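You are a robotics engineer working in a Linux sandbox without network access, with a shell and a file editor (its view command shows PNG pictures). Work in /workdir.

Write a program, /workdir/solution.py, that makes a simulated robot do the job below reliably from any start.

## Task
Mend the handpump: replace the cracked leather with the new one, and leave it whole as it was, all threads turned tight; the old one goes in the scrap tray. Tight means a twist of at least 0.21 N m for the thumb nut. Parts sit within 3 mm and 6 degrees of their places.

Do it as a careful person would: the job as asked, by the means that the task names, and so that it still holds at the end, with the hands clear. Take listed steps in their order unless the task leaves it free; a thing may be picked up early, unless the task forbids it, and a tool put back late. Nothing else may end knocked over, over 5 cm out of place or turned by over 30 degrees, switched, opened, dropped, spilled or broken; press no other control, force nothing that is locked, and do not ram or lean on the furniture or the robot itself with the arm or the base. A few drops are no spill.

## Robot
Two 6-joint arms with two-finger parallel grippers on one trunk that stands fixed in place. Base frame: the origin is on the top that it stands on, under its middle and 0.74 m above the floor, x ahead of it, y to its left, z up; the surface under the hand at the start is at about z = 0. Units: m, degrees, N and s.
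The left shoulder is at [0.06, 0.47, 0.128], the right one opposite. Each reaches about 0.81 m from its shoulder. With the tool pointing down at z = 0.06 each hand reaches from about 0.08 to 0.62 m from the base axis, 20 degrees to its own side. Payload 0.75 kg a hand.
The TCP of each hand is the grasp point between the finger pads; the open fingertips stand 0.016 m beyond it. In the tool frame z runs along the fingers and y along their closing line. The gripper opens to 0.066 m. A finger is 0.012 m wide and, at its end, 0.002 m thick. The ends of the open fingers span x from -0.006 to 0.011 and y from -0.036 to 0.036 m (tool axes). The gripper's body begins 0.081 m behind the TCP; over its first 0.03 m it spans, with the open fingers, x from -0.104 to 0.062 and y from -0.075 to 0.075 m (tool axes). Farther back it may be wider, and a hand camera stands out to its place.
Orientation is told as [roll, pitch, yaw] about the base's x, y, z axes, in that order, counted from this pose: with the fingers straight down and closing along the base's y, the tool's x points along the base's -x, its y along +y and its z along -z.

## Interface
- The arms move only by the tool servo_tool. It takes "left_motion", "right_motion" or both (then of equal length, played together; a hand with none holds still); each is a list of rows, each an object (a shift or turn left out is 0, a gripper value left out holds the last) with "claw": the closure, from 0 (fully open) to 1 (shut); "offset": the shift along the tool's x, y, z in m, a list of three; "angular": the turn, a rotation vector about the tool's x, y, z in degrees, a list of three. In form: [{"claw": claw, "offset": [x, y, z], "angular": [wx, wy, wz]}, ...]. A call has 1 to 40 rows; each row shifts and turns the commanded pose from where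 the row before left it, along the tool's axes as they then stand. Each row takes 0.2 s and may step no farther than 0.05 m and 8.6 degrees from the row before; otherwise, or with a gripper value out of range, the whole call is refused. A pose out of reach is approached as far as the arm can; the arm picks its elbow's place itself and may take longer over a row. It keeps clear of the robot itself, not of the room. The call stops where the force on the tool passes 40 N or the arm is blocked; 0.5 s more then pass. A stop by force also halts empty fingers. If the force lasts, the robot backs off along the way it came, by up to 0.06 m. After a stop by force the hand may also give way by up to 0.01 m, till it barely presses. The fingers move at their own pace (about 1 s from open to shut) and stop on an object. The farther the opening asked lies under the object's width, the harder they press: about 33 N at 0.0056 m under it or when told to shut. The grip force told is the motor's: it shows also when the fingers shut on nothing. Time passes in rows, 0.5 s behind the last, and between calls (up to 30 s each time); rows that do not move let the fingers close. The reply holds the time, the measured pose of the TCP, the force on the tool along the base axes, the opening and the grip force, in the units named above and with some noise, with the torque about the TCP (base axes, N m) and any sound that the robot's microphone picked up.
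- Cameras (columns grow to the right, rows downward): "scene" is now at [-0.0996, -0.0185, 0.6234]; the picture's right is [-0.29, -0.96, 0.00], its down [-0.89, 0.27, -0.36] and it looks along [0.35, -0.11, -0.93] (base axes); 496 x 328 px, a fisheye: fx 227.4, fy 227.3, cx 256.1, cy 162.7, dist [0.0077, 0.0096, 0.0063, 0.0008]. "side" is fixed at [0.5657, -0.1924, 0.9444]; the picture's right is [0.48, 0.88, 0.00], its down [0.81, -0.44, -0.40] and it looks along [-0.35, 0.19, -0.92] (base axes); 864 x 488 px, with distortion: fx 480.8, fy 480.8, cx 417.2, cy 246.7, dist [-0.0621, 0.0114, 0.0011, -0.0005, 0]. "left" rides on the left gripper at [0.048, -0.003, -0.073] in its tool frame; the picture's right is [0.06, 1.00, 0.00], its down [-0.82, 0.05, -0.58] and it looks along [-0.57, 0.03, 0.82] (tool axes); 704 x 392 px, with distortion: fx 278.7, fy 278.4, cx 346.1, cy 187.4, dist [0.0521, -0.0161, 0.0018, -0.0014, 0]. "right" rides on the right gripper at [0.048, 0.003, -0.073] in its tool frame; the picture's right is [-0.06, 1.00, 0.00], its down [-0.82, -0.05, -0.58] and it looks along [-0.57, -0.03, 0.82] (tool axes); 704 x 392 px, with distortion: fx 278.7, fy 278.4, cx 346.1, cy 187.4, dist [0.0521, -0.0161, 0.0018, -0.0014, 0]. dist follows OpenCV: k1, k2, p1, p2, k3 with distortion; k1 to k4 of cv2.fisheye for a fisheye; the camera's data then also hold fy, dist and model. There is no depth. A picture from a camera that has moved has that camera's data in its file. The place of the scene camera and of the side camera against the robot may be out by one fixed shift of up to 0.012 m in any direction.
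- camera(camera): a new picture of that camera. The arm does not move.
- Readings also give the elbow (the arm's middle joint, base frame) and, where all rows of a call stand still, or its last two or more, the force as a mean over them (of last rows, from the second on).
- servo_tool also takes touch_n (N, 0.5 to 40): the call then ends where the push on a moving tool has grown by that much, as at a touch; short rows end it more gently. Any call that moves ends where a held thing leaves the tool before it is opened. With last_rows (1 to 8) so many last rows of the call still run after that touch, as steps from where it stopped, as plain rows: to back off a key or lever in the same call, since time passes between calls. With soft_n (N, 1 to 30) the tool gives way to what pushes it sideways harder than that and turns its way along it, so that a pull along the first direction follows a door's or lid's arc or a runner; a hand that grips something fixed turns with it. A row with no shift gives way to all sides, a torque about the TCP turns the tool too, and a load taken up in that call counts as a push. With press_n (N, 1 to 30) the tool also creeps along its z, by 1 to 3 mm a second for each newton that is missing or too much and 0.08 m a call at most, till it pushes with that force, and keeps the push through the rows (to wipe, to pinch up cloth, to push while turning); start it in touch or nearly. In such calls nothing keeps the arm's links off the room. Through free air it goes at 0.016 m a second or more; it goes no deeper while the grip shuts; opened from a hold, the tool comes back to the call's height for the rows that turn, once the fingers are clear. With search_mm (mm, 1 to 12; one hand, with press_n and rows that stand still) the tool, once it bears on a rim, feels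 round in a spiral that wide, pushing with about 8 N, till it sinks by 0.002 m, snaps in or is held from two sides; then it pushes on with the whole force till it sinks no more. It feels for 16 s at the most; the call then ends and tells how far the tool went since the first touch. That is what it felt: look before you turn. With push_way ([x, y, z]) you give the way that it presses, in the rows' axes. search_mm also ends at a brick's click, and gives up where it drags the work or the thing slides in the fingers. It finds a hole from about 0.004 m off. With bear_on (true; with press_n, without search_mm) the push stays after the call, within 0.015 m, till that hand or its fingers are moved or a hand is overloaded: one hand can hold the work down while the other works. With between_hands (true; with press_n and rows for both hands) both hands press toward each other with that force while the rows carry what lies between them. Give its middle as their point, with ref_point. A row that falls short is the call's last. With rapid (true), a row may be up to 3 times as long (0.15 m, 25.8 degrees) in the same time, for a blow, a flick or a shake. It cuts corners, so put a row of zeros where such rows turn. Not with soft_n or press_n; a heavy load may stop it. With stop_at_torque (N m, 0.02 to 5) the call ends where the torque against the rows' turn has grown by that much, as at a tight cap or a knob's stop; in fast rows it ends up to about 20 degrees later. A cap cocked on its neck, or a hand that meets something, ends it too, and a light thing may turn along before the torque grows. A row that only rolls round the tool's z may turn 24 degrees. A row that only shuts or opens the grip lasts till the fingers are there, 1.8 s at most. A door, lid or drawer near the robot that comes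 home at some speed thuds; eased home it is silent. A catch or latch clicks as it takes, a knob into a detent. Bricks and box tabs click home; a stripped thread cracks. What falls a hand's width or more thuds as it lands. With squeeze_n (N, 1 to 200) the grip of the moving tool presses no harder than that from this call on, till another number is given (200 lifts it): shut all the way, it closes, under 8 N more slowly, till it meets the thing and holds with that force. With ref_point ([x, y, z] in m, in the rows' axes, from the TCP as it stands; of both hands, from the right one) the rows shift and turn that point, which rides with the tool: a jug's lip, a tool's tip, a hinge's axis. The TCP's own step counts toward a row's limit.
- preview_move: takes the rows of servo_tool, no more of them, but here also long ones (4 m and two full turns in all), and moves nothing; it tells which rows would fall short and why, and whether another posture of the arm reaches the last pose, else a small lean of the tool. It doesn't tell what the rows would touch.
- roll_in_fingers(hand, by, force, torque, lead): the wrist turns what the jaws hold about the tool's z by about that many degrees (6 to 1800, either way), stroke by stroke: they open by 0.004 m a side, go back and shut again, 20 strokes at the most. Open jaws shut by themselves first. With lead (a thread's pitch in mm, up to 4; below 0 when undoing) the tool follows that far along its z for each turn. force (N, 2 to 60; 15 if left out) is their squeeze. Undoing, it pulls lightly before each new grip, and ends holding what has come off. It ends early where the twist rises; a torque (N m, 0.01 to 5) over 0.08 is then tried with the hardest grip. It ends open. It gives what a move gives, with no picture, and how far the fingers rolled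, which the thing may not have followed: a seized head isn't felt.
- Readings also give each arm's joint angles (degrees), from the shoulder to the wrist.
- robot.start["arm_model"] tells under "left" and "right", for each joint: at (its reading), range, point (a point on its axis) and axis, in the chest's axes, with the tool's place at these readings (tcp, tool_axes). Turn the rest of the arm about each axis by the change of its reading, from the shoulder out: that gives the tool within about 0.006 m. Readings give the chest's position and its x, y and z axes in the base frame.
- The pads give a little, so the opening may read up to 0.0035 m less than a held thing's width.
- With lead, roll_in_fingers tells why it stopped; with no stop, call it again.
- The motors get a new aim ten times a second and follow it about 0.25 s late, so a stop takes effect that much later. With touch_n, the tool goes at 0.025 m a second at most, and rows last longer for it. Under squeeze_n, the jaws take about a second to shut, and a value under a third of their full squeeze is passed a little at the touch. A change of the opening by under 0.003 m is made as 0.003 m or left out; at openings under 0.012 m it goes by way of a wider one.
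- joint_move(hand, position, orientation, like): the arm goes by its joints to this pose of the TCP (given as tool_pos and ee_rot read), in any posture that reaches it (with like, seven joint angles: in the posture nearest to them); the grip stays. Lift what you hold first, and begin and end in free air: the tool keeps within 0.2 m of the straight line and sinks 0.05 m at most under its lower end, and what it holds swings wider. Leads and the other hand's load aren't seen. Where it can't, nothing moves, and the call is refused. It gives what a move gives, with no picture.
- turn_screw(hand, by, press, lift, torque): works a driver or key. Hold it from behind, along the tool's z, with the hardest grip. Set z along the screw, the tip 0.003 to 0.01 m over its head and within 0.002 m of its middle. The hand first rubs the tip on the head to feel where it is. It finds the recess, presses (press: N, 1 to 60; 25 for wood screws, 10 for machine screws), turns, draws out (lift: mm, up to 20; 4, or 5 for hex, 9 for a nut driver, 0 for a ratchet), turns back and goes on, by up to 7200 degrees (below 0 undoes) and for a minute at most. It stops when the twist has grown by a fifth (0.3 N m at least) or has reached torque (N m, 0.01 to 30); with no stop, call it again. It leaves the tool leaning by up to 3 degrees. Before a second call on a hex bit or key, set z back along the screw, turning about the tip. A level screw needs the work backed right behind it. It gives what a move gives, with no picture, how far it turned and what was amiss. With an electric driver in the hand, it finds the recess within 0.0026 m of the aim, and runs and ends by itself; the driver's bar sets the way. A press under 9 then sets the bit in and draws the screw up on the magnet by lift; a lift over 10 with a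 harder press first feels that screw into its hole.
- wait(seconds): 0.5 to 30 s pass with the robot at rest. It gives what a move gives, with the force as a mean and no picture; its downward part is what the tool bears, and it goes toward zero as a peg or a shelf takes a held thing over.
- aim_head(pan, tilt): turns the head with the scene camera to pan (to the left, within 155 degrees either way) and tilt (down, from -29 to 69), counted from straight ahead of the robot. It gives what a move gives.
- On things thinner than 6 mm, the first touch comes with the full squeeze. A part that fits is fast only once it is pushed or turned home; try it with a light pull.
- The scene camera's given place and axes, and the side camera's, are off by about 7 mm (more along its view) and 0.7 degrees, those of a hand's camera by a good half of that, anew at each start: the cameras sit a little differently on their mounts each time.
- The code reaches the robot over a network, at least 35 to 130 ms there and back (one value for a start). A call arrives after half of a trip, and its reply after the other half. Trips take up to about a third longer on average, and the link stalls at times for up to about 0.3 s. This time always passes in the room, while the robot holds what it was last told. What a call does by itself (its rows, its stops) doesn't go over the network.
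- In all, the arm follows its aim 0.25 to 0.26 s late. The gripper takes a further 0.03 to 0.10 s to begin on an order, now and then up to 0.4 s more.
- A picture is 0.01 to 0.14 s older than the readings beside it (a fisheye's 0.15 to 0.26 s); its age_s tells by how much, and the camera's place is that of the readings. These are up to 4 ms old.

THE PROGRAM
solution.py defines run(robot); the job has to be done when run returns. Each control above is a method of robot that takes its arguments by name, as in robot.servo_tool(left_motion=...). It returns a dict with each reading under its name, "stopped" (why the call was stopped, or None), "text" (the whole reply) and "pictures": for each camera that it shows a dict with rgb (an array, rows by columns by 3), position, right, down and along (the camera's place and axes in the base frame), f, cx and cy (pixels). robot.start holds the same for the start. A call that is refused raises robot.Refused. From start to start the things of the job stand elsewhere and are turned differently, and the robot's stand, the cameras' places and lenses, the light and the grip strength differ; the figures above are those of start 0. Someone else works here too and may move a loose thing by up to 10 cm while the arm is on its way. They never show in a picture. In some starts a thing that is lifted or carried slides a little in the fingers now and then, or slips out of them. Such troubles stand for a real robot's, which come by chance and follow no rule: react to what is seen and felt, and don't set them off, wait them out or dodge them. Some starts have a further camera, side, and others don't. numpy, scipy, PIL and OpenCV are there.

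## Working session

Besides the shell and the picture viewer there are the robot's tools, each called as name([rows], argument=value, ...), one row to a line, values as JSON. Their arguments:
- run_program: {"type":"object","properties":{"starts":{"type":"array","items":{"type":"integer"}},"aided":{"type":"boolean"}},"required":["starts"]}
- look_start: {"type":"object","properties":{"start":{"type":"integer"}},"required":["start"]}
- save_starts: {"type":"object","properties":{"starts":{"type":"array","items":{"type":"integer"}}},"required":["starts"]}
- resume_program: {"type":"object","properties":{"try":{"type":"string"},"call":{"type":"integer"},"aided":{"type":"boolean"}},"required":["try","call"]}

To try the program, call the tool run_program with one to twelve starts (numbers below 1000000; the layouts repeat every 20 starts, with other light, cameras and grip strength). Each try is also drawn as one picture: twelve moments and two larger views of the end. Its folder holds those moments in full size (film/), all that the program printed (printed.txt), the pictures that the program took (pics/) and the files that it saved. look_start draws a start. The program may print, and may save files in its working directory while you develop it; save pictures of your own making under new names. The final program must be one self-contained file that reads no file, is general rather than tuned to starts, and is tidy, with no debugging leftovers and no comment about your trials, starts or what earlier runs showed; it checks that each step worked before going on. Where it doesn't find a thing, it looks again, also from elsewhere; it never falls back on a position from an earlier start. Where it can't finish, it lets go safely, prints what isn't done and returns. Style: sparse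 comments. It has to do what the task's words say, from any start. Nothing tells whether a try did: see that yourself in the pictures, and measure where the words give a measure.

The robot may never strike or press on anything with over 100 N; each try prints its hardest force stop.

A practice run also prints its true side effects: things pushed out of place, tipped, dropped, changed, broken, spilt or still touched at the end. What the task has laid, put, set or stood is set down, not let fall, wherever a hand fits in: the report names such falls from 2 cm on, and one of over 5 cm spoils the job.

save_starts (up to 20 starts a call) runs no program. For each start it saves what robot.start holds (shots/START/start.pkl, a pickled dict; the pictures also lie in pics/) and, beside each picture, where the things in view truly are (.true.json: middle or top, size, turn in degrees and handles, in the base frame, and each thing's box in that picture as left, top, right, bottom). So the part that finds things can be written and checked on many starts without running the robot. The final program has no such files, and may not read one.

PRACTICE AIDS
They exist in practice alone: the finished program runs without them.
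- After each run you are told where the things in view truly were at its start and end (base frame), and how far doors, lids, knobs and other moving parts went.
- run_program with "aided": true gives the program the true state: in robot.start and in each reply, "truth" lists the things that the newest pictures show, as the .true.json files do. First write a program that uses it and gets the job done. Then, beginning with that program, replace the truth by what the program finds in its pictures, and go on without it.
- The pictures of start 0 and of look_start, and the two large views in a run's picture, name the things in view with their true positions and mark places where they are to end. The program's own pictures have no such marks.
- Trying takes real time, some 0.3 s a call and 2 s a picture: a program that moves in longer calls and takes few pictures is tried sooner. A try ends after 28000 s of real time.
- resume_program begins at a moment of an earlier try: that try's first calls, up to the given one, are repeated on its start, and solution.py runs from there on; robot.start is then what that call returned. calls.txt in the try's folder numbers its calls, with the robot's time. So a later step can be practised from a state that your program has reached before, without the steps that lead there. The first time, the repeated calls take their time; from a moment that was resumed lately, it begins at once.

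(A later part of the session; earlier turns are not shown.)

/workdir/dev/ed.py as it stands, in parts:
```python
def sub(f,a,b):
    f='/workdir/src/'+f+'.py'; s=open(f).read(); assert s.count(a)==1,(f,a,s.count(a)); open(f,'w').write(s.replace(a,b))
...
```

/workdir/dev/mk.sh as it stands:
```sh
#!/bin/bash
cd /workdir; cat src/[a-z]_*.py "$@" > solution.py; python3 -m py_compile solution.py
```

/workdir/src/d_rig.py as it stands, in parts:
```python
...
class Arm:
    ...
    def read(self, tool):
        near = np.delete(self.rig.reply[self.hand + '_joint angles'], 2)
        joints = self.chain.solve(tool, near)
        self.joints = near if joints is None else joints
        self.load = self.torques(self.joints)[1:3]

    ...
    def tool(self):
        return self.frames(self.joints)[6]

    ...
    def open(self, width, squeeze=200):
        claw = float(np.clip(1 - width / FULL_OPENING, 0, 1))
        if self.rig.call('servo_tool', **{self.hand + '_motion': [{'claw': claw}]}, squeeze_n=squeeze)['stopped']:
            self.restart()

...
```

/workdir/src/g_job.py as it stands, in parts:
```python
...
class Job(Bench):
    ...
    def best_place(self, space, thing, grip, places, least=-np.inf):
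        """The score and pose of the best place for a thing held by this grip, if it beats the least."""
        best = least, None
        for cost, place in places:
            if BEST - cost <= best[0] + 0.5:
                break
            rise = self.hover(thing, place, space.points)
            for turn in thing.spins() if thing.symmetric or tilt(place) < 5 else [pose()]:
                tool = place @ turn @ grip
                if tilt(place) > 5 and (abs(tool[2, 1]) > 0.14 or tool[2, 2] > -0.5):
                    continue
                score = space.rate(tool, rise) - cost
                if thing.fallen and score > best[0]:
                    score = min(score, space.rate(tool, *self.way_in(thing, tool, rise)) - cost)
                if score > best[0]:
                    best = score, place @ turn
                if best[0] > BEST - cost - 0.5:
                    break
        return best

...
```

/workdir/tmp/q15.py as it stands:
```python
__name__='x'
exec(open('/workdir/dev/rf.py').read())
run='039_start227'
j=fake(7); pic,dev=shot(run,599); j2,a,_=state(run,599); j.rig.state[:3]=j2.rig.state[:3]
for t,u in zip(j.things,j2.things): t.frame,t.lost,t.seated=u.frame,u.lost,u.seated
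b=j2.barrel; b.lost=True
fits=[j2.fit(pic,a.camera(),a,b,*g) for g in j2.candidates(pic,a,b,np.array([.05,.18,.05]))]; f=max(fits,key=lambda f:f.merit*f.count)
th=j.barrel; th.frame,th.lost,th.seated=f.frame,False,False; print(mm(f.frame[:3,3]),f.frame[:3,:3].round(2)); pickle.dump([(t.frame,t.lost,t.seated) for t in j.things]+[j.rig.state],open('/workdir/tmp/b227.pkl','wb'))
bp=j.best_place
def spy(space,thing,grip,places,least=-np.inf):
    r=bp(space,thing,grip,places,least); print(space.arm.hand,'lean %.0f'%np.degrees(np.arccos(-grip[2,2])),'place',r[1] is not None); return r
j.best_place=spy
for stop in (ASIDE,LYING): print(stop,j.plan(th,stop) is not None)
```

```bash
cd /workdir; cat src/a_base.py src/b_world.py src/e_space.py
```

```text
"""Mends the handpump: strips it, changes the leather and builds it up again.

The arms are soft and their readings are off, so every grip and every fit is steered by the hand's
camera: a solid model of the pump and its parts is fitted to the edges in the picture.
"""
import collections
import contextlib
import copy
import itertools

import cv2
import numpy as np
from scipy.sparse.csgraph import dijkstra
from scipy.spatial import cKDTree
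from scipy.spatial.transform import Rotation

X, Y, Z = np.eye(3)
DOWN = np.diag([-1.0, 1.0, -1.0])
HANDS = ('left', 'right')


class Trouble(Exception):
    """A step that could not be done."""


# ---------------------------------------------------------------- poses (4 x 4, metres, degrees)

def rot(vector):
    return Rotation.from_rotvec(np.radians(vector)).as_matrix()


def rotvec(matrix):
    return np.degrees(Rotation.from_matrix(matrix[:3, :3]).as_rotvec())


def pose(place=(0, 0, 0), turn=np.eye(3)):
    out = np.eye(4)
    out[:3, :3], out[:3, 3] = turn[:3, :3], place
    return out


def inv(frame):
    return pose(-frame[:3, :3].T @ frame[:3, 3], frame[:3, :3].T)


def apply(frame, points):
    return np.asarray(points, float) @ frame[:3, :3].T + frame[:3, 3]


def shifted(frame, shift):
    return pose(frame[:3, 3] + shift, frame)


def nudged(frame, step):
    """The frame shifted by step[:3] and turned about its own origin by step[3:], in the outer axes."""
    return pose(frame[:3, 3] + step[:3], rot(step[3:]) @ frame[:3, :3])


def gap(goal, frame):
    return np.r_[goal[:3, 3] - frame[:3, 3], rotvec(goal[:3, :3] @ frame[:3, :3].T)]


def norm(vector):
    return float(np.linalg.norm(vector))


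def unit(vectors):
    return vectors / np.maximum(np.linalg.norm(vectors, axis=-1, keepdims=True), 1e-12)


def tilt(frame):
    return float(np.degrees(np.arccos(min(1.0, abs(frame[2, 2])))))


def turn_onto(vector, goal):
    """The least turn that brings a direction onto another."""
    return Rotation.align_vectors([goal], [vector])[0].as_matrix()


def upright(frame):
    return pose(frame[:3, 3], turn_onto(frame[:3, 2], Z) @ frame[:3, :3])


def heading(vector):
    return float(np.degrees(np.arctan2(vector[1], vector[0])))


def wrap(angle):
    return (angle + 180) % 360 - 180


def spread(shift, turn):
    """Covariance of a pose from deviations in mm and degrees, each one number or three."""
    return np.diag(np.r_[np.ones(3) * shift / 1000, np.ones(3) * turn] ** 2)


def hinged(cover, lever):
    """The covariance of a pose that turns about another point, from which its origin lies at `lever`."""
    slope = np.eye(6)
    slope[:3, 3:] = np.radians(np.cross(np.eye(3), lever)).T
    return slope @ cover @ slope.T



# ---------------------------------------------------------------- shapes of the things
# The pump's frame: on the table under the valve's pin, x away from the spout, y along the studs.
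# Each part's frame is the middle of its underside.

STUD_Y, STUD_TOP, PIN_TOP, SEAT_TOP, BARREL_FOOT, FLANGE_TOP = 0.064, 0.159, 0.064, 0.042, 0.030, 0.142
LEATHER_HEIGHT, NUT_HEIGHT, HANDLE_HEIGHT, PEG_SHOULDER, TRAY_FLOOR = 0.005, 0.016, 0.1397, 0.020, 0.004
FLANGE_HEIGHT, THREAD, PITCH, STROKE, FINGERTIP, WALL_X = 0.1028, 0.008, 0.00125, 0.04, 0.0166, 0.39


def lozenge(middle, end):
    """Outline of a flange: a round middle and a round ear at each stud."""
    bend = np.arcsin((middle - end) / STUD_Y)
    arcs = [(middle, 0, -bend, bend), (end, STUD_Y, bend, np.pi - bend),
            (middle, 0, np.pi - bend, np.pi + bend), (end, -STUD_Y, np.pi + bend, 2 * np.pi - bend)]
    return np.array([(radius * np.cos(a), y + radius * np.sin(a))
                     for radius, y, first, last in arcs for a in np.linspace(first, last, 11 if y else 6)])


def disc(radius, z0, z1, colour, edges='tbs', at=(0, 0), **more):
    return Solid(circle(radius, *at, 36 if radius > 0.006 else 16), z0, z1, colour, edges, **more)


def dot(radius, z, colour, at=(0, 0)):
    return disc(radius, z, z + 1e-4, colour, 't', at)


def rod(radius, z0, z1, tip, colour, tip_colour, at=(0, 0)):
    return [disc(radius, z0, z1 - 0.002, colour, 's', at),
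            disc(radius, z1 - 0.002, z1, tip_colour, 't', at, top=circle(tip, *at, 16))]


def level(height):
    """The frame for a solid that lies along x."""
    return pose(height * Z, rot(90 * Y))


def block(x0, x1, y, z0, z1):
    return Solid(box(x0, x1, -y, y), z0, z1, 'finger', '')


def finger_shape(opening):
    solids = []
    for side in (-1, 1):
        def section(x0, x1, y0, y1):
            return box(x0, x1, *sorted((side * (opening / 2 + y0), side * (opening / 2 + y1))))
        waist = section(-0.0173, 0.0181, 0.0043, 0.0222)
        solids += [Solid(waist, -0.03, FINGERTIP, 'finger', 'ts', top=section(-0.0013, 0.0087, 0, 0.0018)),
                   Solid(section(-0.03, 0.026, 0.007, 0.03), -0.085, -0.03, 'finger', '', top=waist),
                   Solid(section(0.01, 0.032, 0.005, 0.028), -0.068, -0.05, 'finger', '')]
    return solids


def barrel_shape(stroke):
    return [disc(0.029, 0, FLANGE_HEIGHT, 'red', 's'),
            Solid(lozenge(0.0307, 0.0146), FLANGE_HEIGHT, 0.1114, 'red'),
            *(dot(0.0051, 0.1114, 'hole', at) for at in STUDS),
            disc(0.008, -0.058, -0.025, 'red', 's', frame=level(0.0836)),
            disc(0.008, 0, 0.023, 'red', '', frame=pose((-0.0665, 0, 0.062), rot(20 * Y))),
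            disc(0.0095, 0.1114, 0.12, 'brass', ''),
            disc(0.003, 0.12, HANDLE_HEIGHT + stroke, 'steel', ''),
            disc(0.0091, -0.0315, 0.0315, 'wood', 's', frame=level(HANDLE_HEIGHT + stroke))]


def leather_shape(colour):
    return [disc(0.022, 0, LEATHER_HEIGHT, colour, 't'), dot(0.0036, LEATHER_HEIGHT, 'bore')]


def moved(solids, frame):
    """The solids as they lie in the frame's outer frame."""
    out = [copy.copy(solid) for solid in solids]
    for solid in out:
        solid.low, solid.high = apply(frame, solid.low), apply(frame, solid.high)
        solid.along, solid.normals = solid.along @ frame[:3, :3].T, solid.normals @ frame[:3, :3].T
        solid.offsets = solid.offsets + solid.normals @ frame[:3, 3]
    return out


def unshaded(solids):
    """The solids with all their edges and their sides as bright as their ends, as when a brass part lies tipped over."""
    out = [copy.copy(solid) for solid in solids]
    for solid in out:
        solid.edges, solid.colours = 'tbs', solid.colours[[1, 1]]
    return out


def skin(solids):
    """Points all over the solids' faces."""
    points = []
    for solid in solids:
        run = np.r_[0, np.cumsum(np.linalg.norm(solid.along, axis=1))]
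        height = norm(solid.high[0] - solid.low[0])
        pitch = np.clip(run[-1] / 40, 0.003, 0.016)
        index = np.interp(np.arange(0, run[-1], pitch), run, np.arange(len(run)))
        rings = [solid.at(index, index * 0 + share) for share in np.linspace(0, 1, int(height / max(pitch, 0.006)) + 2)]
        middle = solid.high.mean(0)
        shares = np.arange(0, 1, max(pitch, 0.006) / np.linalg.norm(solid.high - middle, axis=1).max())
        points += rings + [middle + (rings[-1] - middle) * share for share in shares]
    points = np.vstack(points)
    return points[np.unique(np.round(points / 0.003), axis=0, return_index=True)[1]]


STUDS = (0, STUD_Y), (0, -STUD_Y)
BARREL_SIDES = [(x, side * y, z) for x, y, z in ((-0.79, 0.47, 0.39), (-0.6, 0.73, -0.33), (0.97, 0.24, -0.03)) for side in (-1, 1)]
BASE = [Solid(box(-0.0797, 0.0596, -0.1096, 0.1096), 0.001, 0.0172, 'wood'),
        Solid([(-0.0748, 0), (-0.0627, -0.0095), (-0.0627, 0.0095)], 0.0172, 0.0173, 'paint', 't'),
        Solid(lozenge(0.0398, 0.0148), 0.019, 0.0292, 'iron'),
        disc(0.036, 0.0292, 0.034, 'iron', ''),
        disc(0.017, 0.0292, SEAT_TOP, 'brass', 't', side='shade'),
        *(dot(0.0033, SEAT_TOP, 'bore', apply(pose(turn=rot((30 + 60 * k) * Z)), 0.0095 * X)[:2]) for k in range(6)),
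        *rod(0.0028, SEAT_TOP, PIN_TOP, 0.0017, 'knurl', 'brass'),
        *(solid for at in STUDS for solid in rod(0.0037, 0.0292, STUD_TOP, 0.0029, 'steel', 'thread', at))]
NUT = [disc(0.0083, 0, 0.006, 'brass', 'B', side='shade'), disc(0.0148, 0.006, NUT_HEIGHT, 'brass', 'TBs', side='knurl'),
       dot(0.0043, NUT_HEIGHT, 'bore'), disc(0.0043, -1e-4, 0, 'bore', 'B')]
WEIGHT = [disc(0.016, 0, 0.007, 'brass', 'TB', side='shade'), disc(0.009, 0.007, 0.024, 'brass', 'Ts', side='knurl'),
          dot(0.0034, 0.024, 'bore'), disc(0.0034, -1e-4, 0, 'bore', 'B')]
PEG_BOARD = [Solid(box(-0.03, 0.03, -0.028, 0.028), 0, 0.0084, 'wood'), disc(0.008, 0.0084, PEG_SHOULDER, 'wood', ''),
             disc(0.003, PEG_SHOULDER, 0.024, 'wood', '')]
TRAY = [Solid(box(-0.051, 0.051, -0.04, 0.04), 0, TRAY_FLOOR, 'tin', 't'),
        *(Solid(box(-length, length, width - 0.0025, width), 0, 0.025, 'tin', 't', frame=pose(turn=rot(angle * Z)))
          for length, width, angles in ((0.05, 0.044, (0, 180)), (0.039, 0.0547, (90, 270))) for angle in angles)]
LEAFLET = [Solid(box(-0.095, 0.096, -0.211, 0.211), 0, 0.262, 'paper', top=box(0.056, 0.058, -0.211, 0.211))]
MUG = [disc(0.04, 0, 0.086, 'paper', 'ts')]
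HAND = [block(-0.03, 0.032, 0.076, -0.125, -0.079), block(-0.065, -0.03, 0.02, -0.135, -0.095),
        block(-0.11, -0.055, 0.023, -0.14, -0.09), block(-0.03, 0.04, 0.035, -0.225, -0.125),
        block(0.03, 0.064, 0.018, -0.09, -0.057), block(-0.034, -0.03, 0.04, -0.135, -0.093)]
FOREARM = [block(-0.04, 0.04, 0.04, -0.03, 0.32)]
MAST, MAST_MARGIN = (disc(radius, 0, 0.4, 'finger', top=circle(radius, -0.08)) for radius in (0.025, 0.04))
TRUNK = [disc(0.045, 0, 0.03, 'finger'), MAST,
         *(disc(radius, 0, 0.11, 'finger', at=(x, y)) for radius, x in ((0.11, 0.06), (0.09, -0.08)) for y in (-0.47, 0.47))]


# ---------------------------------------------------------------- things, and the room between them

Grip = collections.namedtuple('Grip', 'height pad width opening squeeze leans')
FLAT = Grip(0.0025, (0.0037, 0, 0.013), 0.044, 0.054, 20, range(0, 51, 5))
KNURL = Grip(0.008, (0, 0, 0.013), 0.0296, 0.046, 200, range(0, 51, 5))
KNOB = Grip(0.0155, (0.003, 0, 0.012), 0.018, 0.036, 200, range(0, 51, 5))
HANDLE = Grip(HANDLE_HEIGHT, (0.002, 0, 0.0073), 0.018, 0.04, 200, range(0, 31, 10))
WHEEL = Grip(0.011, (0.0037, 0, 0.011), 0.0296, 0.046, 200, range(60, 181, 10))
FOOT = Grip(0.0035, (0.0037, 0, 0.011), 0.032, 0.048, 200, range(60, 181, 10))
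TUBE = Grip(0.076, (0.002, 0, 0.008), 0.058, FULL_OPENING, 200, range(85, 121, 5))
SWEEP = np.array([9.0, 9.0, 7.0, 4.0, 4.0, 2.0])  # mm at the hand's farthest corner for each degree
FAR, BEST = 0.05, 21.0


class Thing:
    """`frame` is the thing's pose on the table or in its holder's tool; `seated` says that it sits on the pump.

    A grip names the height at which it is held, the point of the pads that goes there, its width there,
    the opening and squeeze to use, and how far the hand may lean from the thing's axis. The side grip is
    for when it has fallen over; `sides` are the directions in it that may then point down.
    """

    def __init__(self, name, solids, grip=None, side_grip=None, sides=(), symmetric=True, weight=0.0):
        self.name, self.sides, self.symmetric, self.weight = name, sides, symmetric, weight
        self.top_grip, self.side_grip = grip, side_grip or (grip and grip._replace(leans=range(60, 181, 10)))
        self.frame, self.holder, self.seated, self.lost = pose(), None, False, True
        self.left_at, self.bound_for, self.misses, self.mistakes = None, None, 0, 0
        self.shape(solids)

    def shape(self, solids):
        self.solids, self.points = solids, skin(solids)
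        self.radius = float(np.linalg.norm(self.points[:, :2], axis=1).max())

    @property
    def pose(self):
        return self.holder.tool() @ self.frame if self.holder else self.frame

    @property
    def foot(self):
        """The height of its lowest point."""
        return (self.points @ self.pose[2, :3]).min() + self.pose[2, 3]

    @property
    def fallen(self):
        """Whether it lies on its side or its head, or is held from the side or the foot."""
        return self.frame[2, 2] * (-1 if self.holder else 1) < np.cos(np.radians(55))

    @property
    def round(self):
        """Whether the hand may hold it from all round its axis."""
        return self.symmetric or self.fallen

    @property
    def grip(self):
        return self.side_grip if self.fallen else self.top_grip

    def resting(self):
        return pose(self.frame[:3, 3], turn_onto(self.frame[:3, 2], Z * np.sign(self.frame[2, 2])) @ self.frame[:3, :3]) \
            if tilt(self.frame) < 5 else self.frame

    def spins(self):
        return headings(0, 360, 15) if self.round else [pose()]

    def laid(self, turn):
        """Its pose on the table when turned so, with its middle over the origin."""
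        points = apply(pose(turn=turn), self.points)
        return pose(-np.r_[points[:, :2].mean(0), points[:, 2].min()], turn)

    def stances(self):
        """The poses in which it may lie on the table, one list for each side that is down."""
        ends = [[pose()], [self.laid(DOWN)]][:1 + bool(self.sides)] if self.symmetric else [headings(0, 360, 15)]
        return ends + [[turn @ self.laid(turn_onto(side, -Z)) for turn in headings(0, 360, 15)] for side in self.sides]

    def recoveries(self):
        """How to lay it down next once it has fallen, with its top toward x, each with a cost.

        A small thing is tipped up as far as the hand can, so that it drops onto its foot.
        """
        if self.symmetric:
            return [(0.3 * lean, spin('y', lean)) for lean in (25, 40, 70, 90)]
        turn = turn_onto(min(self.sides, key=lambda side: self.pose[2, :3] @ side), -Z)
        return [(0, spin('z', -heading(turn[:, 2])) @ turn)]


class Hull:
    """Six-sided solids, for telling how near points come to them."""

    def __init__(self, solids):
        self.normals, self.offsets = np.vstack([s.normals for s in solids]), np.hstack([s.offsets for s in solids])
        self.corners = corners(solids)
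        self.middle, self.half = (self.corners.max(0) + self.corners.min(0)) / 2, np.ptp(self.corners, axis=0) / 2 + FAR

    def distance(self, frame, points):
        local = (points - frame[:3, 3]) @ frame[:3, :3]
        local = local[(np.abs(local - self.middle) < self.half).all(1)]
        if not len(local):
            return FAR
        return min(FAR, (self.normals @ local.T - self.offsets[:, None]).reshape(-1, 6, len(local)).max(1).min())

    def lowest(self, frame):
        return (self.corners @ frame[2, :3]).min() + frame[2, 3]

    def from_wall(self, frame):
        return WALL_X - (self.corners @ frame[0, :3]).max() - frame[0, 3]


def bounds(solid):
    (x0, y0, z0), (x1, y1, z1) = corners([solid]).min(0), corners([solid]).max(0)
    return Solid(box(x0, x1, y0, y1), z0, z1, 'finger')


class Space:
    """The room that an arm, with its fingers so far open and with what it holds, has among some points."""

    def __init__(self, arm, points, opening, held=None, margin=1.0):
        self.arm, self.points, self.margin = arm, points, margin
        self.fingers, self.hand, self.forearm = Hull(finger_shape(opening)), Hull(HAND), Hull(FOREARM)
        self.load = held and Hull(moved([bounds(solid) for solid in held.solids], held.frame))

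    def clearance(self, joints, table=True):
        frames = self.arm.frames(joints)
        low = [self.fingers] + [self.load] * bool(self.load)
        return min(self.forearm.distance(frames[2], self.points), self.hand.lowest(frames[6]), self.hand.from_wall(frames[6]),
                   *(hull.distance(frames[6], self.points) for hull in low + [self.hand]),
                   *(hull.lowest(frames[6]) for hull in low if table))

    def rate(self, tool, rise, way=Z):
        """How well the arm can work at a pose and so far from it along the way in, up to BEST."""
        path = []
        for height in (rise, 0, 0.008, (0.008 + rise) / 2):
            path.append(self.arm.joints_for(shifted(tool, height * way), path[0] if path else NEUTRAL))
            if path[-1] is None or self.arm.chain.room(path[-1]) < 8 * self.margin:
                return -np.inf
        close = self.clearance(path[1], False)
        if close < 0.001 * self.margin:
            return -np.inf
        clear = min(self.clearance(path[k], False) for k in (0, 2, 3))
        room = min(map(self.arm.chain.room, path[:2]))
        return 0.3 * min(room, 30) + 400 * min(clear, 0.02) + 500 * min(close, 0.008) if clear > 0.004 * self.margin else -np.inf

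    def leg(self, start, end, least):
        """The cost of going straight in the joints, and the least clearance on the way."""
        length = norm((end - start) * SWEEP)
        clear = []
        for share in np.linspace(0, 1, int(length / 14) + 2):
            clear.append(self.clearance(start + share * (end - start)))
            if clear[-1] < least:
                return np.inf, 0.0
        return 20 + length * np.mean(1 + np.maximum((0.04 - np.array(clear)) / 0.008, 0) ** 2), min(clear)

    def route(self, goal):
        """Legs (joints at the end, least clearance) from where the arm is to the goal's joints."""
        arm = self.arm
        nodes = [arm.joints, goal]
        for joints in nodes + [(arm.joints + goal) / 2]:
            frames = arm.frames(joints)
            inward = unit((frames[0] - frames[6])[:3, 3] * [1, 1, 0])
            ways = itertools.product((Z, -frames[6][:3, 2], Z + inward, 0.3 * Z + X, 0.3 * Z - X), (0.04, 0.09, 0.16))
            for via in [*(arm.joints_for(shifted(frames[6], far * unit(way)), joints) for way, far in ways),
                        *(joints - SHOULDER * lift for lift in (4, 9, 16))]:
                if via is not None and arm.chain.room(via) > 5 and self.clearance(via) > 0.012 \
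                        and min(norm((via - node) * SWEEP) for node in nodes) > 25:
                    nodes.append(via)
        ends = min(self.clearance(nodes[0]), self.clearance(goal))
        nodes, least, known = np.array(nodes), min(0.008, ends - 0.002), {}
        costs = 40 + 1.6 * np.linalg.norm((nodes[:, None] - nodes) * SWEEP, axis=-1)
        while True:
            total, before = dijkstra(costs, indices=1, return_predecessors=True)
            if not np.isfinite(total[0]):
                raise Trouble(f'the {arm.hand} arm finds no clear way')
            path = [0]
            while path[-1] != 1:
                path.append(before[path[-1]])
            legs = list(zip(path, path[1:]))
            if all(leg in known for leg in legs):
                return [(nodes[b], known[a, b]) for a, b in legs]
            a, b = next(leg for leg in legs if leg not in known)
            costs[a, b], known[a, b] = self.leg(nodes[a], nodes[b], least)
            costs[b, a], known[b, a] = costs[a, b], known[a, b]
```

```bash
cd /workdir; cat src/f_bench.py; cat dev/t13.py; cat dev/ed.py
```

```text
# ---------------------------------------------------------------- looking and getting about

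HEAD_VIEWS = (-12, 62), (15, 66), (-35, 55)


class Bench:
    def __init__(self, robot):
        self.rig = Rig(robot)
        self.arms, self.overview = self.rig.arms, None
        self.base = Thing('pump', BASE, symmetric=False)
        self.barrel = Thing('barrel', barrel_shape(0), HANDLE, TUBE, BARREL_SIDES, symmetric=False, weight=3.0)
        self.nuts = [Thing(f'{side} thumb nut', NUT, KNURL, WHEEL, [X, X - 1.11 * Z]) for side in HANDS]
        self.weight = Thing('weight', WEIGHT, KNOB, FOOT, [X + 0.41 * Z])
        self.cracked = Thing('cracked leather', leather_shape('cracked'), FLAT)
        self.leather = Thing('new leather', leather_shape('leather'), FLAT)
        self.pegs = Thing('peg board', PEG_BOARD, symmetric=False)
        self.tray = Thing('scrap tray', TRAY, symmetric=False)
        self.tray.points = skin(TRAY[1:])
        self.leaflet = Thing('leaflet', LEAFLET, symmetric=False)
        self.mug = Thing('mug', MUG)
        self.seats = {self.base: pose(), self.barrel: pose(BARREL_FOOT * Z), self.cracked: pose(SEAT_TOP * Z),
                      self.weight: pose((SEAT_TOP + LEATHER_HEIGHT) * Z),
                      **{nut: pose((*at, FLANGE_TOP)) for nut, at in zip(self.nuts, STUDS)}}
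        for thing, seat in self.seats.items():
            thing.frame, thing.seated, thing.lost = seat, True, False
        self.seats[self.leather] = self.seats[self.cracked]
        self.things = [*self.seats, self.pegs, self.tray, self.leaflet, self.mug]
        self.trunk, self.on_peg, self.stroke = skin(TRUNK + [MAST_MARGIN]), True, 0.0

    def standing(self, *but):
        return [thing for thing in self.things if not (thing.lost or thing.holder or thing in but)]

    def obstacles(self, *but):
        return np.vstack([apply(self.rig.base(), self.trunk)] + [apply(thing.frame, thing.points) for thing in self.standing(*but)])

    def bodies(self, camera, arm, *but):
        """What else there is before a camera: the things, the robot, and the fingers of the arm that bears it."""
        bodies = [(thing.solids, inv(camera) @ thing.frame) for thing in self.standing(*but)]
        if arm is None:
            return bodies + [(TRUNK, inv(camera) @ self.rig.base())]
        if arm.held and arm.held not in but:
            bodies.append((arm.held.solids, inv(arm.mount()) @ arm.held.frame))
        return bodies + [(finger_shape(arm.opening), inv(arm.mount()))]

    def fit(self, picture, camera, arm, thing, frame, cover):
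        """Fits a thing near a pose, which for a held thing is in the tool's frame."""
        others, outer = self.bodies(camera, arm, thing), inv(arm.mount() if thing.holder else camera)
        tipped = thing.symmetric and tilt(camera @ outer @ frame) > 25
        fit = Fit(picture, unshaded(thing.solids) if tipped else thing.solids, frame, cover, lambda at: outer @ at, lambda at: others)
        fit.support -= 0.1 * tipped  # a bare outline is met more easily
        return fit

    def guesses(self, thing):
        """Where a thing may be by now, ever farther off: poses with their covariances."""
        if thing.seated:
            return [(thing.resting(), cover) for cover in (spread((0.8, 0.8, 2), (0.7, 0.7, 1)), spread((2, 2, 5), 2))]
        if not thing.holder:
            play = 1 if (thing.foot < 0.005 and tilt(thing.frame) < 5) or thing is self.leather else 5
            near, far = spread((3, 3, 2), (0.7, 0.7, 2)), spread((10, 10, 3), (play, play, 8))
            flipped = [(thing.resting() @ pose(thing.points[:, 2].max() * Z, DOWN), near)] if thing.symmetric and thing.sides else []
            return [(thing.resting(), near), *flipped, (thing.resting(), far)]
        slid = spread((4, 1, 4), (5, 12, 6))
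        guesses = [(thing.frame, spread((1.5, 0.7, 1.5), (1.5, 3, 1.5))), (thing.frame, slid)]
        if thing is self.barrel and not thing.fallen:
            guesses += [(thing.frame @ pose((self.stroke - stroke) * Z), slid) for stroke in np.linspace(0, STROKE, 5)]
        return [(frame, hinged(cover, frame[:3, 3] - thing.grip.pad)) for frame, cover in guesses]

    def refit(self, picture, arm, thing):
        """Corrects a thing's pose from a hand's picture. Tells whether it shows there."""
        best = None
        for frame, cover in self.guesses(thing):
            fit = self.fit(picture, arm.camera(), arm, thing, frame, cover)
            if best is None or fit.merit > best.merit:
                best = fit
            if best.merit > 0.62:
                break
        if best.merit < 0.28:
            return False
        thing.frame = best.frame
        if thing is self.barrel and thing.holder and not thing.fallen:
            self.set_stroke(apply(inv(thing.frame), thing.grip.pad)[2] - HANDLE_HEIGHT)
        return True

    def set_stroke(self, stroke):
        """Notes how far the plunger is drawn out of the barrel."""
        self.stroke = min(stroke, STROKE) if stroke > 0.004 else 0.0
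        self.barrel.shape(barrel_shape(self.stroke))
        self.barrel.top_grip = HANDLE._replace(height=HANDLE_HEIGHT + self.stroke)

    def look(self, arm, *things):
        return self.study(arm.picture(), arm, *things)

    def study(self, picture, arm, *things):
        """Corrects the arm by the pump in its picture, then these things. Tells whether they all showed.

        With no things named, it tells whether the pump showed.
        """
        shown = {arm.held: self.refit(picture, arm, arm.held)} if arm.held else {}
        fixed = [thing for thing in self.standing(*things) if thing.seated]
        solids = [solid for thing in fixed for solid in moved(thing.solids, thing.frame)]
        pump = self.rig.learn(arm.camera,
                              lambda frame, cover: Fit(picture, solids, frame, cover, inv, lambda at: self.bodies(at, arm, *fixed)),
                              lambda fit: fit.support > 0.45 and fit.count > 30 and fit.surprise < 7)
        return all([shown[thing] if thing in shown else self.refit(picture, arm, thing) for thing in things]) if things else pump

    def travel(self, arm, goal):
        """Goes through free air to these joint readings, with the other arm out of the way."""
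        for other in self.arms:
            if other is not arm:
                self.park(other)
        if goal is None:
            raise Trouble(f'the {arm.hand} arm does not reach far enough')
        self.drive(arm, goal)

    def drive(self, arm, goal):
        space = Space(arm, self.obstacles(), arm.opening, arm.held)
        anchored = False
        for end, clear in space.route(goal):
            if not anchored and space.clearance(arm.joints) > 0.015:
                arm.anchor()
                anchored = True
            way, pace = end - arm.joints, np.clip(800 * clear, 10, 30)
            count = int(max(norm(way * SWEEP) / pace, np.abs(way).sum() / 6)) + 1
            arm.follow([arm.joints + way * (k + 1) / count for k in range(count)])

    def park(self, arm):
        if np.abs(arm.joints - arm.home).max() > 5:
            self.drive(arm, arm.home)

    def vantages(self, arm, target, distance):
        """Joint readings from which the hand's camera sees a point, each from another side, the best first."""
        space, mount, options = Space(arm, self.obstacles(), FULL_OPENING, arm.held), arm.mount(), []
        sight = apply(mount, distance * unit(Z - 0.3 * Y + 0.65 * X * bool(arm.held)))
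        for yaw, lean in itertools.product(range(0, 360, 20), (0, -10, 10, -20, 20, -35)):
            joints = arm.joints_for(pose(target, spin('z', yaw) @ spin('y', lean) @ DOWN) @ pose(-sight))
            if joints is not None and arm.chain.room(joints) > 10 and space.clearance(joints) > 0.035:
                options.append((abs(lean) + 0.1 * abs(joints[5] - arm.joints[5]), yaw, joints))
        taken = []
        for _, yaw, joints in sorted(options, key=lambda option: option[0]):
            if all(abs(wrap(yaw - other)) > 50 for other in taken):
                taken.append(yaw)
                yield joints

    def nearest_arm(self, place):
        return min(self.arms, key=lambda arm: norm(apply(self.rig.base(), arm.chain.shoulder) - place))

    def head_picture(self, view):
        for arm in self.arms:
            self.park(arm)
        self.rig.call('aim_head', pan=view[0], tilt=view[1])
        self.rig.call('wait', seconds=0.6)
        return self.rig.picture('scene')

    def table_view(self, picture, known):
        base = self.rig.base()
        return TopView(picture, base @ picture.told, apply(base, 0.35 * X), 0.6, 0.006, known)

    def sightings(self, picture, thing, masked=True):
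        """Likely poses of a thing in a picture from the head."""
        camera = self.rig.base() @ picture.told
        known = self.bodies(camera, None, thing)
        found = self.table_view(picture, known if masked else known[-1:]).find(thing.solids, thing.stances())
        return [self.fit(picture, camera, None, thing, frame, spread((6, 6, 1), (0.3, 0.3, 5))).frame
                for (score, frame), *_ in found if score > 0.62 and apply(inv(self.rig.base()), frame[:3, 3])[0] > 0.02]

    def survey(self):
        """Finds the pump and the other things from the head, and sets each arm's errors by its own pictures."""
        self.rig.call('wait', seconds=1)
        for arm in self.arms:
            arm.anchor()
            arm.open(FULL_OPENING)
            self.sight_fingers(arm)
            arm.move(arm.frames(arm.home)[6], 0.025)
            self.sight_fingers(arm)
        parts = self.standing()
        whole = Thing('pump', [solid for thing in parts for solid in moved(thing.solids, thing.frame)], symmetric=False)
        for thing in parts:
            thing.lost = True
        for view in HEAD_VIEWS:
            picture = self.head_picture(view)
            found = self.sightings(picture, whole)
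            if found:
                break
        else:
            raise Trouble('the pump was not found')
        self.rig.state[:3] = *found[0][:2, 3], heading(found[0][:, 0])
        for thing in parts:
            thing.lost = False
        for thing in (self.leaflet, self.tray, self.pegs, self.mug):
            for frame in self.sightings(picture, thing, thing is not self.leaflet)[:1]:
                thing.frame, thing.lost = frame, False
        self.overview = self.table_view(picture, self.bodies(self.rig.base() @ picture.told, None))
        for arm in self.arms[::-1]:
            self.sight_pump(arm)

    def sight_fingers(self, arm):
        picture = arm.picture()
        self.rig.learn(arm.mount, lambda frame, cover: Fit(picture, finger_shape(arm.opening), frame, cover, inv, lambda at: []),
                       lambda fit: fit.support > 0.5)

    def sight_pump(self, arm):
        views = 0
        for distance in (0.29, 0.26, 0.33):
            for joints in itertools.islice(self.vantages(arm, 0.09 * Z, distance), 3):
                self.travel(arm, joints)
                views += self.look(arm)
                if views == 2:
                    return
        raise Trouble(f'the pump does not show from the {arm.hand} hand')

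    def sight_barrel(self):
        """Measures how the barrel sits within the play that the studs leave it, so that it can steer the hands again."""
        barrel, arm = self.barrel, self.nearest_arm(0 * Z)
        cover, views = spread((1.2, 1.2, 0.05), (0.05, 0.05, 1.5)), 0
        barrel.frame = pose((*barrel.frame[:2, 3], BARREL_FOOT), upright(barrel.frame))
        for joints in itertools.chain(*(self.vantages(arm, 0.09 * Z, distance) for distance in (0.27, 0.31))):
            self.travel(arm, joints)
            picture, flat = arm.picture(), barrel.frame
            if self.study(picture, arm, barrel):
                if barrel.frame[2, 3] > BARREL_FOOT + 0.002:
                    raise Trouble('the barrel is not down on its foot')
                fit = self.fit(picture, arm.camera(), arm, barrel, flat, cover)
                barrel.frame, cover, views = fit.frame, fit.cover + spread((0.2, 0.2, 0.01), 0.01), views + 1
                if views == 2:
                    return
        if not views:
            barrel.lost = True
            raise Trouble('the barrel is not seen on the pump')

    def candidates(self, picture, arm, thing, place):
        """Poses to try for a lost thing, with their covariances: under its last place, on the table, and on other things."""
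        camera, last = arm.camera(), thing.resting()
        known = self.bodies(camera, arm, thing)
        for drop in np.arange(0, max(min(thing.foot, 0.08), 0) + 0.006, 0.012):
            yield shifted(last, -drop * Z), spread((3, 3, 5), (3, 3, 8))
        for poses in TopView(picture, camera, place, 0.18, 0.003, known).find(thing.solids, thing.stances()):
            for frame in (frame for score, frame in poses if score > max(0.55, poses[0][0] - 0.1)):
                play = 9 if tilt(frame) > 5 else 1.5
                yield frame, hinged(spread((4, 4, 2), (play, play, 8)), -frame[:3, :3] @ thing.points.mean(0))
        for point in strays(picture, camera, known, thing.solids) if thing.grip and thing.symmetric else []:
            sight = camera[:3, 3] - point
            for stance in (stance for side in thing.stances() for stance in side[::2]):
                middle = apply(stance, thing.points)[:, 2].max() / 2
                yield shifted(stance, point + middle * (sight / sight[2] - Z)), spread((5, 5, 4), (8, 8, 10))

    def scan(self, thing, place, views):
        """Searches round a place from a hand, beginning on another side each time the thing was mistaken."""
        arm = self.nearest_arm(place)
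        vantages = collections.deque(self.vantages(arm, place, 0.25 + thing.radius))
        vantages.rotate(-thing.mistakes)
        for joints in itertools.islice(vantages, views):
            self.travel(arm, joints)
            if not arm.held:
                arm.open(FULL_OPENING)
            picture = arm.picture()
            self.study(picture, arm)
            fits = [self.fit(picture, arm.camera(), arm, thing, *guess) for guess in self.candidates(picture, arm, thing, place)]
            for fit in sorted(fits, key=lambda fit: -fit.merit * fit.count):
                if fit.merit > (0.36 if fit is fits[0] else 0.46) and self.rests(thing, fit.frame):
                    self.found(thing, fit.frame)
                    return True
        return False

    def rests(self, thing, frame):
        """Whether a thing at this pose would touch the table or something else, without being sunk into it."""
        points = apply(frame, thing.points)
        sunk = [(apply(inv(other.frame), points) @ solid.normals.T - solid.offsets).max(1) < -0.002
                for other in self.standing(thing) for solid in other.solids]
        touch = min(points[:, 2].min(), cKDTree(self.obstacles(thing)).query(points)[0].min())
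        return touch < 0.008 and np.any(sunk, 0).mean() < 0.1

    def found(self, thing, frame):
        seat = self.seats.get(thing)
        thing.frame, thing.lost = frame, False
        thing.seated = seat is not None and norm(gap(frame, seat) / [0.004, 0.004, 0.012, 6, 6, np.inf]) < 1

    def seek(self, thing):
        """Finds a thing anew: from over its last place, then from the head, then from other sides."""
        if thing is self.leather and self.on_peg:
            self.seek(self.pegs)
            thing.frame = self.pegs.frame @ pose(PEG_SHOULDER * Z)
            thing.lost = not self.look(self.nearest_arm(thing.frame[:3, 3]), thing)
            self.on_peg = not thing.lost
            if self.on_peg:
                return
        if thing.left_at is not None:
            thing.frame = thing.left_at
        thing.lost, last = True, thing.frame[:3, 3].copy()
        if self.scan(thing, last, 1):
            return
        for view in HEAD_VIEWS:
            if any(self.scan(thing, frame[:3, 3], 2) for frame in self.sightings(self.head_picture(view), thing)):
                return
        if not self.scan(thing, last * [1, 1, 0], 6):
            raise Trouble(f'the {thing.name} was not found')
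# t13.py N SEED: offline righting of a fallen barrel
exec(open('/workdir/dev/fake.py').read())
N,seed=int(sys.argv[1]),int(sys.argv[2]); rng=np.random.default_rng(seed); ok=0
for i in range(N):
    k=int(rng.integers(20)); j=fake(k); t=j.barrel
    for o in j.nuts:
        o.seated=False; _,_,o.frame=j.plan(o,ASIDE)
    home=j.plan(t,ASIDE)[2][:3,3]; t.seated=False; pts=j.obstacles(t)
    while True:
        p=np.r_[rng.normal(size=2)*.06+home[:2]*rng.uniform(.3,1.1),0]; side=int(rng.integers(1,7)); S=t.stances()[side]; f=shifted(S[rng.integers(len(S))],p)
        f=pose(f[:3,3],rot(rng.normal(size=3)*6*(i%2))@f[:3,:3]); f=shifted(f,-apply(f,t.points)[:,2].min()*Z)
        P=apply(f,t.points); d=cKDTree(pts).query(P)[0].min()
        inside=any(((apply(inv(o.frame),P)@s.normals.T-s.offsets).max(1)<-.0005).any() for o in j.standing(t) for s in o.solids)
        if d>.003 and not inside: break
    t.frame=f; out='%2d s%d %s h%4.0f d%3.0f'%(k,side,mm(p[:2]).round(),heading(f[:,2]),1e3*d); t0=time.time()
    try:
        for _ in range(4):
            if not t.fallen: ok+=1; break
            arm,grip=j.choose(t,ASIDE); sp=Space(arm,j.obstacles(t),t.grip.opening); tool=t.frame@grip
            s1,place=j.best_place(sp,t,grip,j.places(t,t.bound_for)); a=np.degrees(np.arccos(place[2,2]))
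            out+=' | %s%.0f ->%.0f'%(arm.hand[0],np.degrees(np.arccos(-grip[2,2])),a)
            t.frame=place
        else: out+=' LOOP'
    except Trouble as e: out+=' FAIL'
    print(out,'%.0fs'%(time.time()-t0),flush=True)
print(ok,'of',N)
def sub(f,a,b):
    f='/workdir/src/'+f+'.py'; s=open(f).read(); assert s.count(a)==1,(f,a,s.count(a)); open(f,'w').write(s.replace(a,b))
def between(f,a,z,b):
    """replace from a up to (not including) z; z None = end"""
    f='/workdir/src/'+f+'.py'; s=open(f).read(); assert s.count(a)==1,(f,a,s.count(a)); i=s.index(a); j=len(s) if z is None else s.index(z,i+1); open(f,'w').write(s[:i]+b+s[j:])
```

```bash
cd /workdir; python3 - <<'E'
exec(open('dev/ed.py').read())
sub('g_job',"(abs(tool[2, 1]) > 0.14 or tool[2, 2] > -0.5)","(abs(tool[2, 1]) > (0.14 if thing.symmetric else 0.5) or tool[2, 2] > -0.5)")
E
dev/mk.sh; time python3 tmp/q15.py 2>&1 | tail -20
```

```text
[ 48.8 181.2  93.7] [[-0.23 -0.63 -0.74]
 [-0.46  0.74 -0.49]
 [ 0.86  0.23 -0.46]]
left lean 120 place False
left lean 120 place False
aside False
left lean 120 place True
left lean 120 place False
lying True
real	0m10.007s
user	0m13.490s
sys	0m0.347s
```

```bash
cd /workdir; cat src/d_rig.py
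```

```text
# ---------------------------------------------------------------- the robot, and where its hands truly are

FULL_OPENING = 0.066
SOFTNESS = np.array([0, 0.2, 0.145, 0.7, 0.7, 0])  # how far a joint sags from its aim for each N m
DRAG = np.array([0.1, 0.95, 0.33, 0.1, 0.15, 0.12])  # how far a joint that has slid trails its aim
JUMP = np.array([0.12, 0.24, 0.18, 0.3, 0.3, 0.3])  # the least that a sticking joint moves
LEVERS = np.array([8.0, 8.0, 6.0, 3.5, 3.5, 0.8])  # mm at the fingers for each degree
NEUTRAL = np.array([0.0, 0, 60, 0, 90, 0])
SHOULDER, WRIST = np.eye(6)[[1, 5]]
ARM_DOUBT = np.r_[1.2, 1.0, 1.0, 2.5, 2.5, 2.5, 0.003, 0.003, 0.004, 0.3, 0.3, 0.3, 0.1, 0.1, [0.001] * 3, [0.15] * 3]
DOUBT = np.r_[0.015, 0.015, 2.0, ARM_DOUBT, ARM_DOUBT]
OFFSETS, MOUNT, SAG, REST = slice(0, 6), slice(6, 12), slice(12, 14), slice(14, 20)


class Rig:
    """Keeps a Kalman filter over the pump's place and each arm's errors, fed by the fits of the pictures.

    An arm's errors: an offset of each joint, the camera's seat on the hand, the sag of shoulder and
    elbow under load, and a rest that holds only near the present pose. Poses are in the pump's frame.
    """

    def __init__(self, robot):
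        self.robot, self.reply = robot, robot.start
        self.state, self.cover = np.zeros(len(DOUBT)), np.diag(DOUBT ** 2)
        self.arms = [Arm(self, hand, 3 + k * len(ARM_DOUBT)) for k, hand in enumerate(HANDS)]
        for arm in self.arms:
            arm.errors[SAG] = 0.03, 0.2

    def call(self, name, **arguments):
        try:
            reply = getattr(self.robot, name)(**arguments)
        except self.robot.Refused as refusal:
            raise Trouble(f'the robot refused a call ({refusal})')
        if 'left_tool_pos' in reply:
            self.reply = reply
            for arm in self.arms:
                arm.read(arm.told(reply))
        return reply

    def picture(self, camera):
        return Picture(self.call('camera', camera=camera)['pictures'][camera])

    def base(self):
        """The robot's base frame."""
        return inv(pose((*self.state[:2], 0), spin('z', self.state[2])))

    def learn(self, predict, fit_with, accept):
        """Fits the pose that predict() gives from the state, and takes the result in if it is accepted."""
        frame, slope = predict(), np.zeros((6, len(self.state)))
        for k, step in enumerate(0.01 * DOUBT):
            self.state[k] += step
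            slope[:, k] = gap(predict(), frame) / step
            self.state[k] -= step
        cover = slope @ self.cover @ slope.T
        fit = fit_with(frame, cover)
        if not accept(fit):
            return False
        gain = self.cover @ slope.T @ np.linalg.inv(cover)
        self.state += gain @ gap(fit.frame, frame)
        self.cover -= gain @ (cover - fit.cover) @ gain.T
        self.cover = (self.cover + self.cover.T) / 2
        return True


class Arm:
    def __init__(self, rig, hand, first):
        self.rig, self.hand, self.chain = rig, hand, Chain(rig.reply, hand)
        self.span = slice(first, first + len(ARM_DOUBT))
        self.seat, self.held = None, None
        self.bias, self.drag = np.zeros(6), DRAG
        self.read(self.told(rig.reply))
        self.restart()
        self.seen_at = self.joints
        self.home = self.chain.solve(pose((0.24, 0.42 * np.sign(self.chain.shoulder[1]), 0.32), DOWN), NEUTRAL)

    @property
    def errors(self):
        return self.rig.state[self.span]

    @property
    def opening(self):
        return self.rig.reply[self.hand + '_grip_width']

    @property
    def force(self):
        """The upward force on the tool and its load."""
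        return self.rig.reply[self.hand + '_wrist_force'][2] + self.burden

    @property
    def torque(self):
        """The twist against turning clockwise."""
        return self.rig.reply[self.hand + '_ft_torque'][2]

    @property
    def burden(self):
        return self.held.weight if self.held else 0

    def told(self, reply):
        turn = Rotation.from_euler('xyz', reply[self.hand + '_ee_rot'], degrees=True).as_matrix()
        return pose(reply[self.hand + '_tool_pos'], turn @ DOWN)

    def read(self, tool):
        near = np.delete(self.rig.reply[self.hand + '_joint angles'], 2)
        joints = self.chain.solve(tool, near)
        self.joints = near if joints is None else joints
        self.load = self.torques(self.joints)[1:3]

    def torques(self, joints):
        frames = self.chain.frames(joints)
        return self.chain.loads(frames) - self.burden * np.degrees(self.chain.jacobian(frames)[2])

    def bend(self):
        return self.errors[OFFSETS] + np.r_[0, self.errors[SAG] * self.load, 0, 0, 0]

    def frames(self, joints):
        """Where the links and the tool truly are at these readings."""
        frames = self.chain.frames(joints + self.bend())
        return self.rig.base() @ np.array(frames[:6] + [nudged(frames[6], self.errors[REST])])

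    def tool(self):
        return self.frames(self.joints)[6]

    def mount(self):
        return nudged(self.seat, self.errors[MOUNT])

    def camera(self):
        return self.tool() @ self.mount()

    def joints_for(self, tool, near=NEUTRAL):
        """The readings at which the tool truly is at that pose, or None."""
        bend = self.bend()
        joints = self.chain.solve(nudged(inv(self.rig.base()) @ tool, -self.errors[REST]), near + bend)
        return None if joints is None else joints - bend

    def forget(self):
        """Lets the local rest of the error fade by how far the arm went since its last picture."""
        share = np.exp(-(0.02 + norm((self.joints - self.seen_at) * LEVERS) / 80))
        rest = np.arange(self.span.start, self.span.stop)[REST]
        self.rig.state[rest] *= share
        self.rig.cover[rest] *= share
        self.rig.cover[:, rest] *= share
        self.rig.cover[rest, rest] += (1 - share ** 2) * ARM_DOUBT[REST] ** 2
        self.seen_at = self.joints

    def picture(self):
        picture = self.rig.picture(self.hand)
        if self.seat is None:
            self.seat = inv(self.told(self.rig.reply)) @ picture.told
        self.forget()
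        return picture

    def send(self, aims, rest=0, **options):
        """Commands a chain of joint aims, one row each, then some still rows. Tells what stopped it, if anything."""
        tools = [self.chain.frames(joints)[6] for joints in [self.aim] + aims]
        steps = [inv(a) @ b for a, b in zip(tools, tools[1:])] + [np.eye(4)] * rest
        rows = [{'offset': step[:3, 3].tolist(), 'angular': rotvec(step).tolist()} for step in steps]
        for first in range(0, len(rows), 40):
            reply = self.rig.call('servo_tool', **{self.hand + '_motion': rows[first:first + 40]}, **options)
            self.aim = aims[min(first + 40, len(aims)) - 1]
            stop = reply['stopped'] or ('out of reach' in reply['text'] and 'out of reach')
            if stop:
                self.restart()
            self.check_grip()
            if stop:
                return stop
        return None

    def check_grip(self):
        if self.held and self.opening < 0.4 * self.held.grip.width:
            thing = self.let_go()
            thing.lost = True
            raise Trouble(f'the {thing.name} slipped out of the fingers')

    def restart(self):
        """After a stop the robot holds the tool where it is."""
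        self.aim = self.holding_aim(self.joints)

    def holding_aim(self, joints):
        return joints + self.bias - SOFTNESS * self.torques(joints)

    def anchor(self):
        """In free air, sets the robot's commanded pose outright, since rows only shift it and it drifts."""
        aim = self.holding_aim(self.joints)
        tool = self.chain.frames(aim)[6]
        angles = Rotation.from_matrix(tool[:3, :3] @ DOWN).as_euler('xyz', degrees=True)
        with contextlib.suppress(Trouble):
            self.rig.call('joint_move', hand=self.hand, position=tool[:3, 3].tolist(), orientation=angles.tolist(),
                          like=np.insert(aim, 2, 0).tolist())
            self.aim = aim
        self.check_grip()

    def follow(self, path, rest=1, free=True):
        """Goes along joint readings, aiming each joint ahead by its sag and friction.

        In free air the lag that is left at the end corrects both, and nothing may stop the arm.
        """
        aims, joints, start, way = [], self.joints, self.joints, np.zeros(6)
        for point in path:
            going = np.abs(point - joints) > 0.3 * JUMP
            way, joints = np.where(going, np.sign(point - joints), way), np.where(going, point, joints)
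            aims.append(self.holding_aim(joints) + way * self.drag)
        if len(path) == 1:
            aims[0] += way * np.maximum(0.3 * JUMP - way * (aims[0] - self.aim), 0)
        stop = self.send(aims, rest)
        if free:
            if stop:
                raise Trouble(f'the {self.hand} arm was stopped ({stop})')
            lag = self.aim - self.holding_aim(self.joints)
            slid = (way != 0) & (np.abs(self.joints - start) > 0.5 * JUMP)
            excess = np.where(slid, lag - way * self.drag, lag - np.clip(lag, -self.drag - JUMP, self.drag + JUMP))
            self.bias = self.bias + 0.45 * excess
            self.drag = np.clip(self.drag + 0.25 * way * excess, 0.4 * DRAG, 1.8 * DRAG)
        return stop

    def move(self, goal, pace=0.01, rest=1, free=True):
        """Goes straight to a pose."""
        start, path = self.tool(), [self.joints]
        way = gap(goal, start)
        count = int(np.ceil(max(norm(way[:3]) / pace, norm(way[3:]) / 5, 1)))
        for k in range(count):
            path.append(self.joints_for(nudged(start, way * (k + 1) / count), path[-1]))
            if path[-1] is None or self.chain.room(path[-1]) < 0:
                raise Trouble(f'the {self.hand} arm does not reach far enough')
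        return self.follow(path[1:], rest, free)

    def settle(self, goal, side=0.6, height=1.5, turn=0.8, point=(0, 0, 0), tries=12):
        """Brings a point of the tool to where it is at the goal pose, within so many mm and degrees.

        Each try moves those joints whose jumps are likely to leave the least error.
        """
        if norm(gap(goal, self.tool()) / [0.004, 0.004, 0.004, 3, 3, 3]) > 1:
            self.move(goal)
        scale = 1 / np.array([side / 1000, side / 1000, height / 1000, turn, turn, turn])
        for attempt in range(tries):
            frames = self.frames(self.joints)
            frames[6] = frames[6] @ pose(point)
            miss = gap(goal @ pose(point), frames[6]) * scale
            if max(norm(miss[:2]), abs(miss[2]), norm(miss[3:])) < 1 + 0.05 * attempt:
                return
            slope, options = self.chain.jacobian(frames) * scale[:, None], []
            for chosen in np.array(list(itertools.product((0, 1), repeat=6)))[1:]:
                move = np.linalg.lstsq(slope * chosen, miss, rcond=1e-4)[0]
                move = chosen * np.sign(move) * np.clip(np.abs(move), JUMP, 4)
                options.append((norm(miss - slope @ move) ** 2 + norm(slope * chosen * 0.4 * JUMP) ** 2, move))
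            move = min(options, key=lambda option: option[0])[1]
            count = int(max(np.abs(move * LEVERS).max() / 10, np.abs(move).sum() / 5)) + 1
            self.follow([self.joints + move * (k + 1) / count for k in range(count)])
            if self.force > 22:
                self.rise(0.02)
                raise Trouble(f'the {self.hand} hand met something')

    def push(self, goal, step=0.002, force=10):
        """Goes straight up or down to a pose in short steps, unless something holds it back. Tells how far it stays from it."""
        left = goal[2, 3] - self.tool()[2, 3]
        way, left = np.sign(left), abs(left)
        short = left
        for _ in range(int(left / step) + 10):
            short = max(min(short, left) - step, left - 0.014)
            stop = self.move(shifted(goal, -way * short * Z), step / 2, rest=2, free=False)
            if not stop and -way * self.force > force:
                stop = self.send([self.aim], 3)
            left = way * (goal[2, 3] - self.tool()[2, 3])
            if stop or left < 0.0005 or -way * self.force > force:
                break
        return left

    def raised(self, goal, height):
        """The pose from which the shoulder alone brings the tool down by this height to the goal."""
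        joints = self.joints_for(goal, self.joints)
        if joints is None:
            raise Trouble(f'the {self.hand} arm does not reach far enough')
        return self.frames(joints + SHOULDER * height / self.chain.jacobian(self.frames(joints))[2, 1])[6]

    def dip(self, done):
        """Sinks by the shoulder alone, with the other joints at ease so that they stay as they stick."""
        aim = self.holding_aim(self.joints)
        aim[1] = max(self.aim[1], aim[1] + self.drag[1] - 0.3)
        for step in range(1, 14):
            if self.send([aim + 0.2 * step * SHOULDER], 2) or self.force > 10 or done():
                break

    def feel_in(self):
        """Presses lightly down and feels round until the held thing slides onto its pin."""
        self.rig.call('servo_tool', **{self.hand + '_motion': [{}, {}]}, press_n=8, search_mm=4, push_way=(-self.tool()[2, :3]).tolist())
        self.restart()
        self.check_grip()

    def rise(self, height, way=Z):
        """Goes straight up or out or, where the arm is too short for that, lifts by the shoulder."""
        top = self.joints_for(shifted(self.tool(), height * way), self.joints)
        if top is not None and self.chain.room(top) > 2:
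            return self.move(shifted(self.tool(), height * way), 0.006, free=False)
        lift = SHOULDER * height / self.chain.jacobian(self.frames(self.joints))[2, 1]
        return self.follow([self.joints + lift * share for share in np.linspace(0.2, 1, 5)], free=False)

    def relax(self):
        self.follow([self.joints], free=False)

    def twist(self, angle, pace=20, **options):
        """Turns the last joint alone, until it stands so far clockwise."""
        way = WRIST * (angle * self.chain.sense - self.aim[5])
        count = int(abs(way[5]) / pace) + 1
        return self.send([self.aim + way * (k + 1) / count for k in range(count)], **options)

    def open(self, width, squeeze=200):
        claw = float(np.clip(1 - width / FULL_OPENING, 0, 1))
        if self.rig.call('servo_tool', **{self.hand + '_motion': [{'claw': claw}]}, squeeze_n=squeeze)['stopped']:
            self.restart()

    def hold(self, thing):
        thing.frame, thing.holder, thing.seated, self.held = inv(self.tool()) @ thing.frame, self, False, thing

    def let_go(self):
        thing = self.held
        thing.frame, thing.holder, self.held = thing.pose, None, None
        thing.left_at = thing.frame
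        return thing
```

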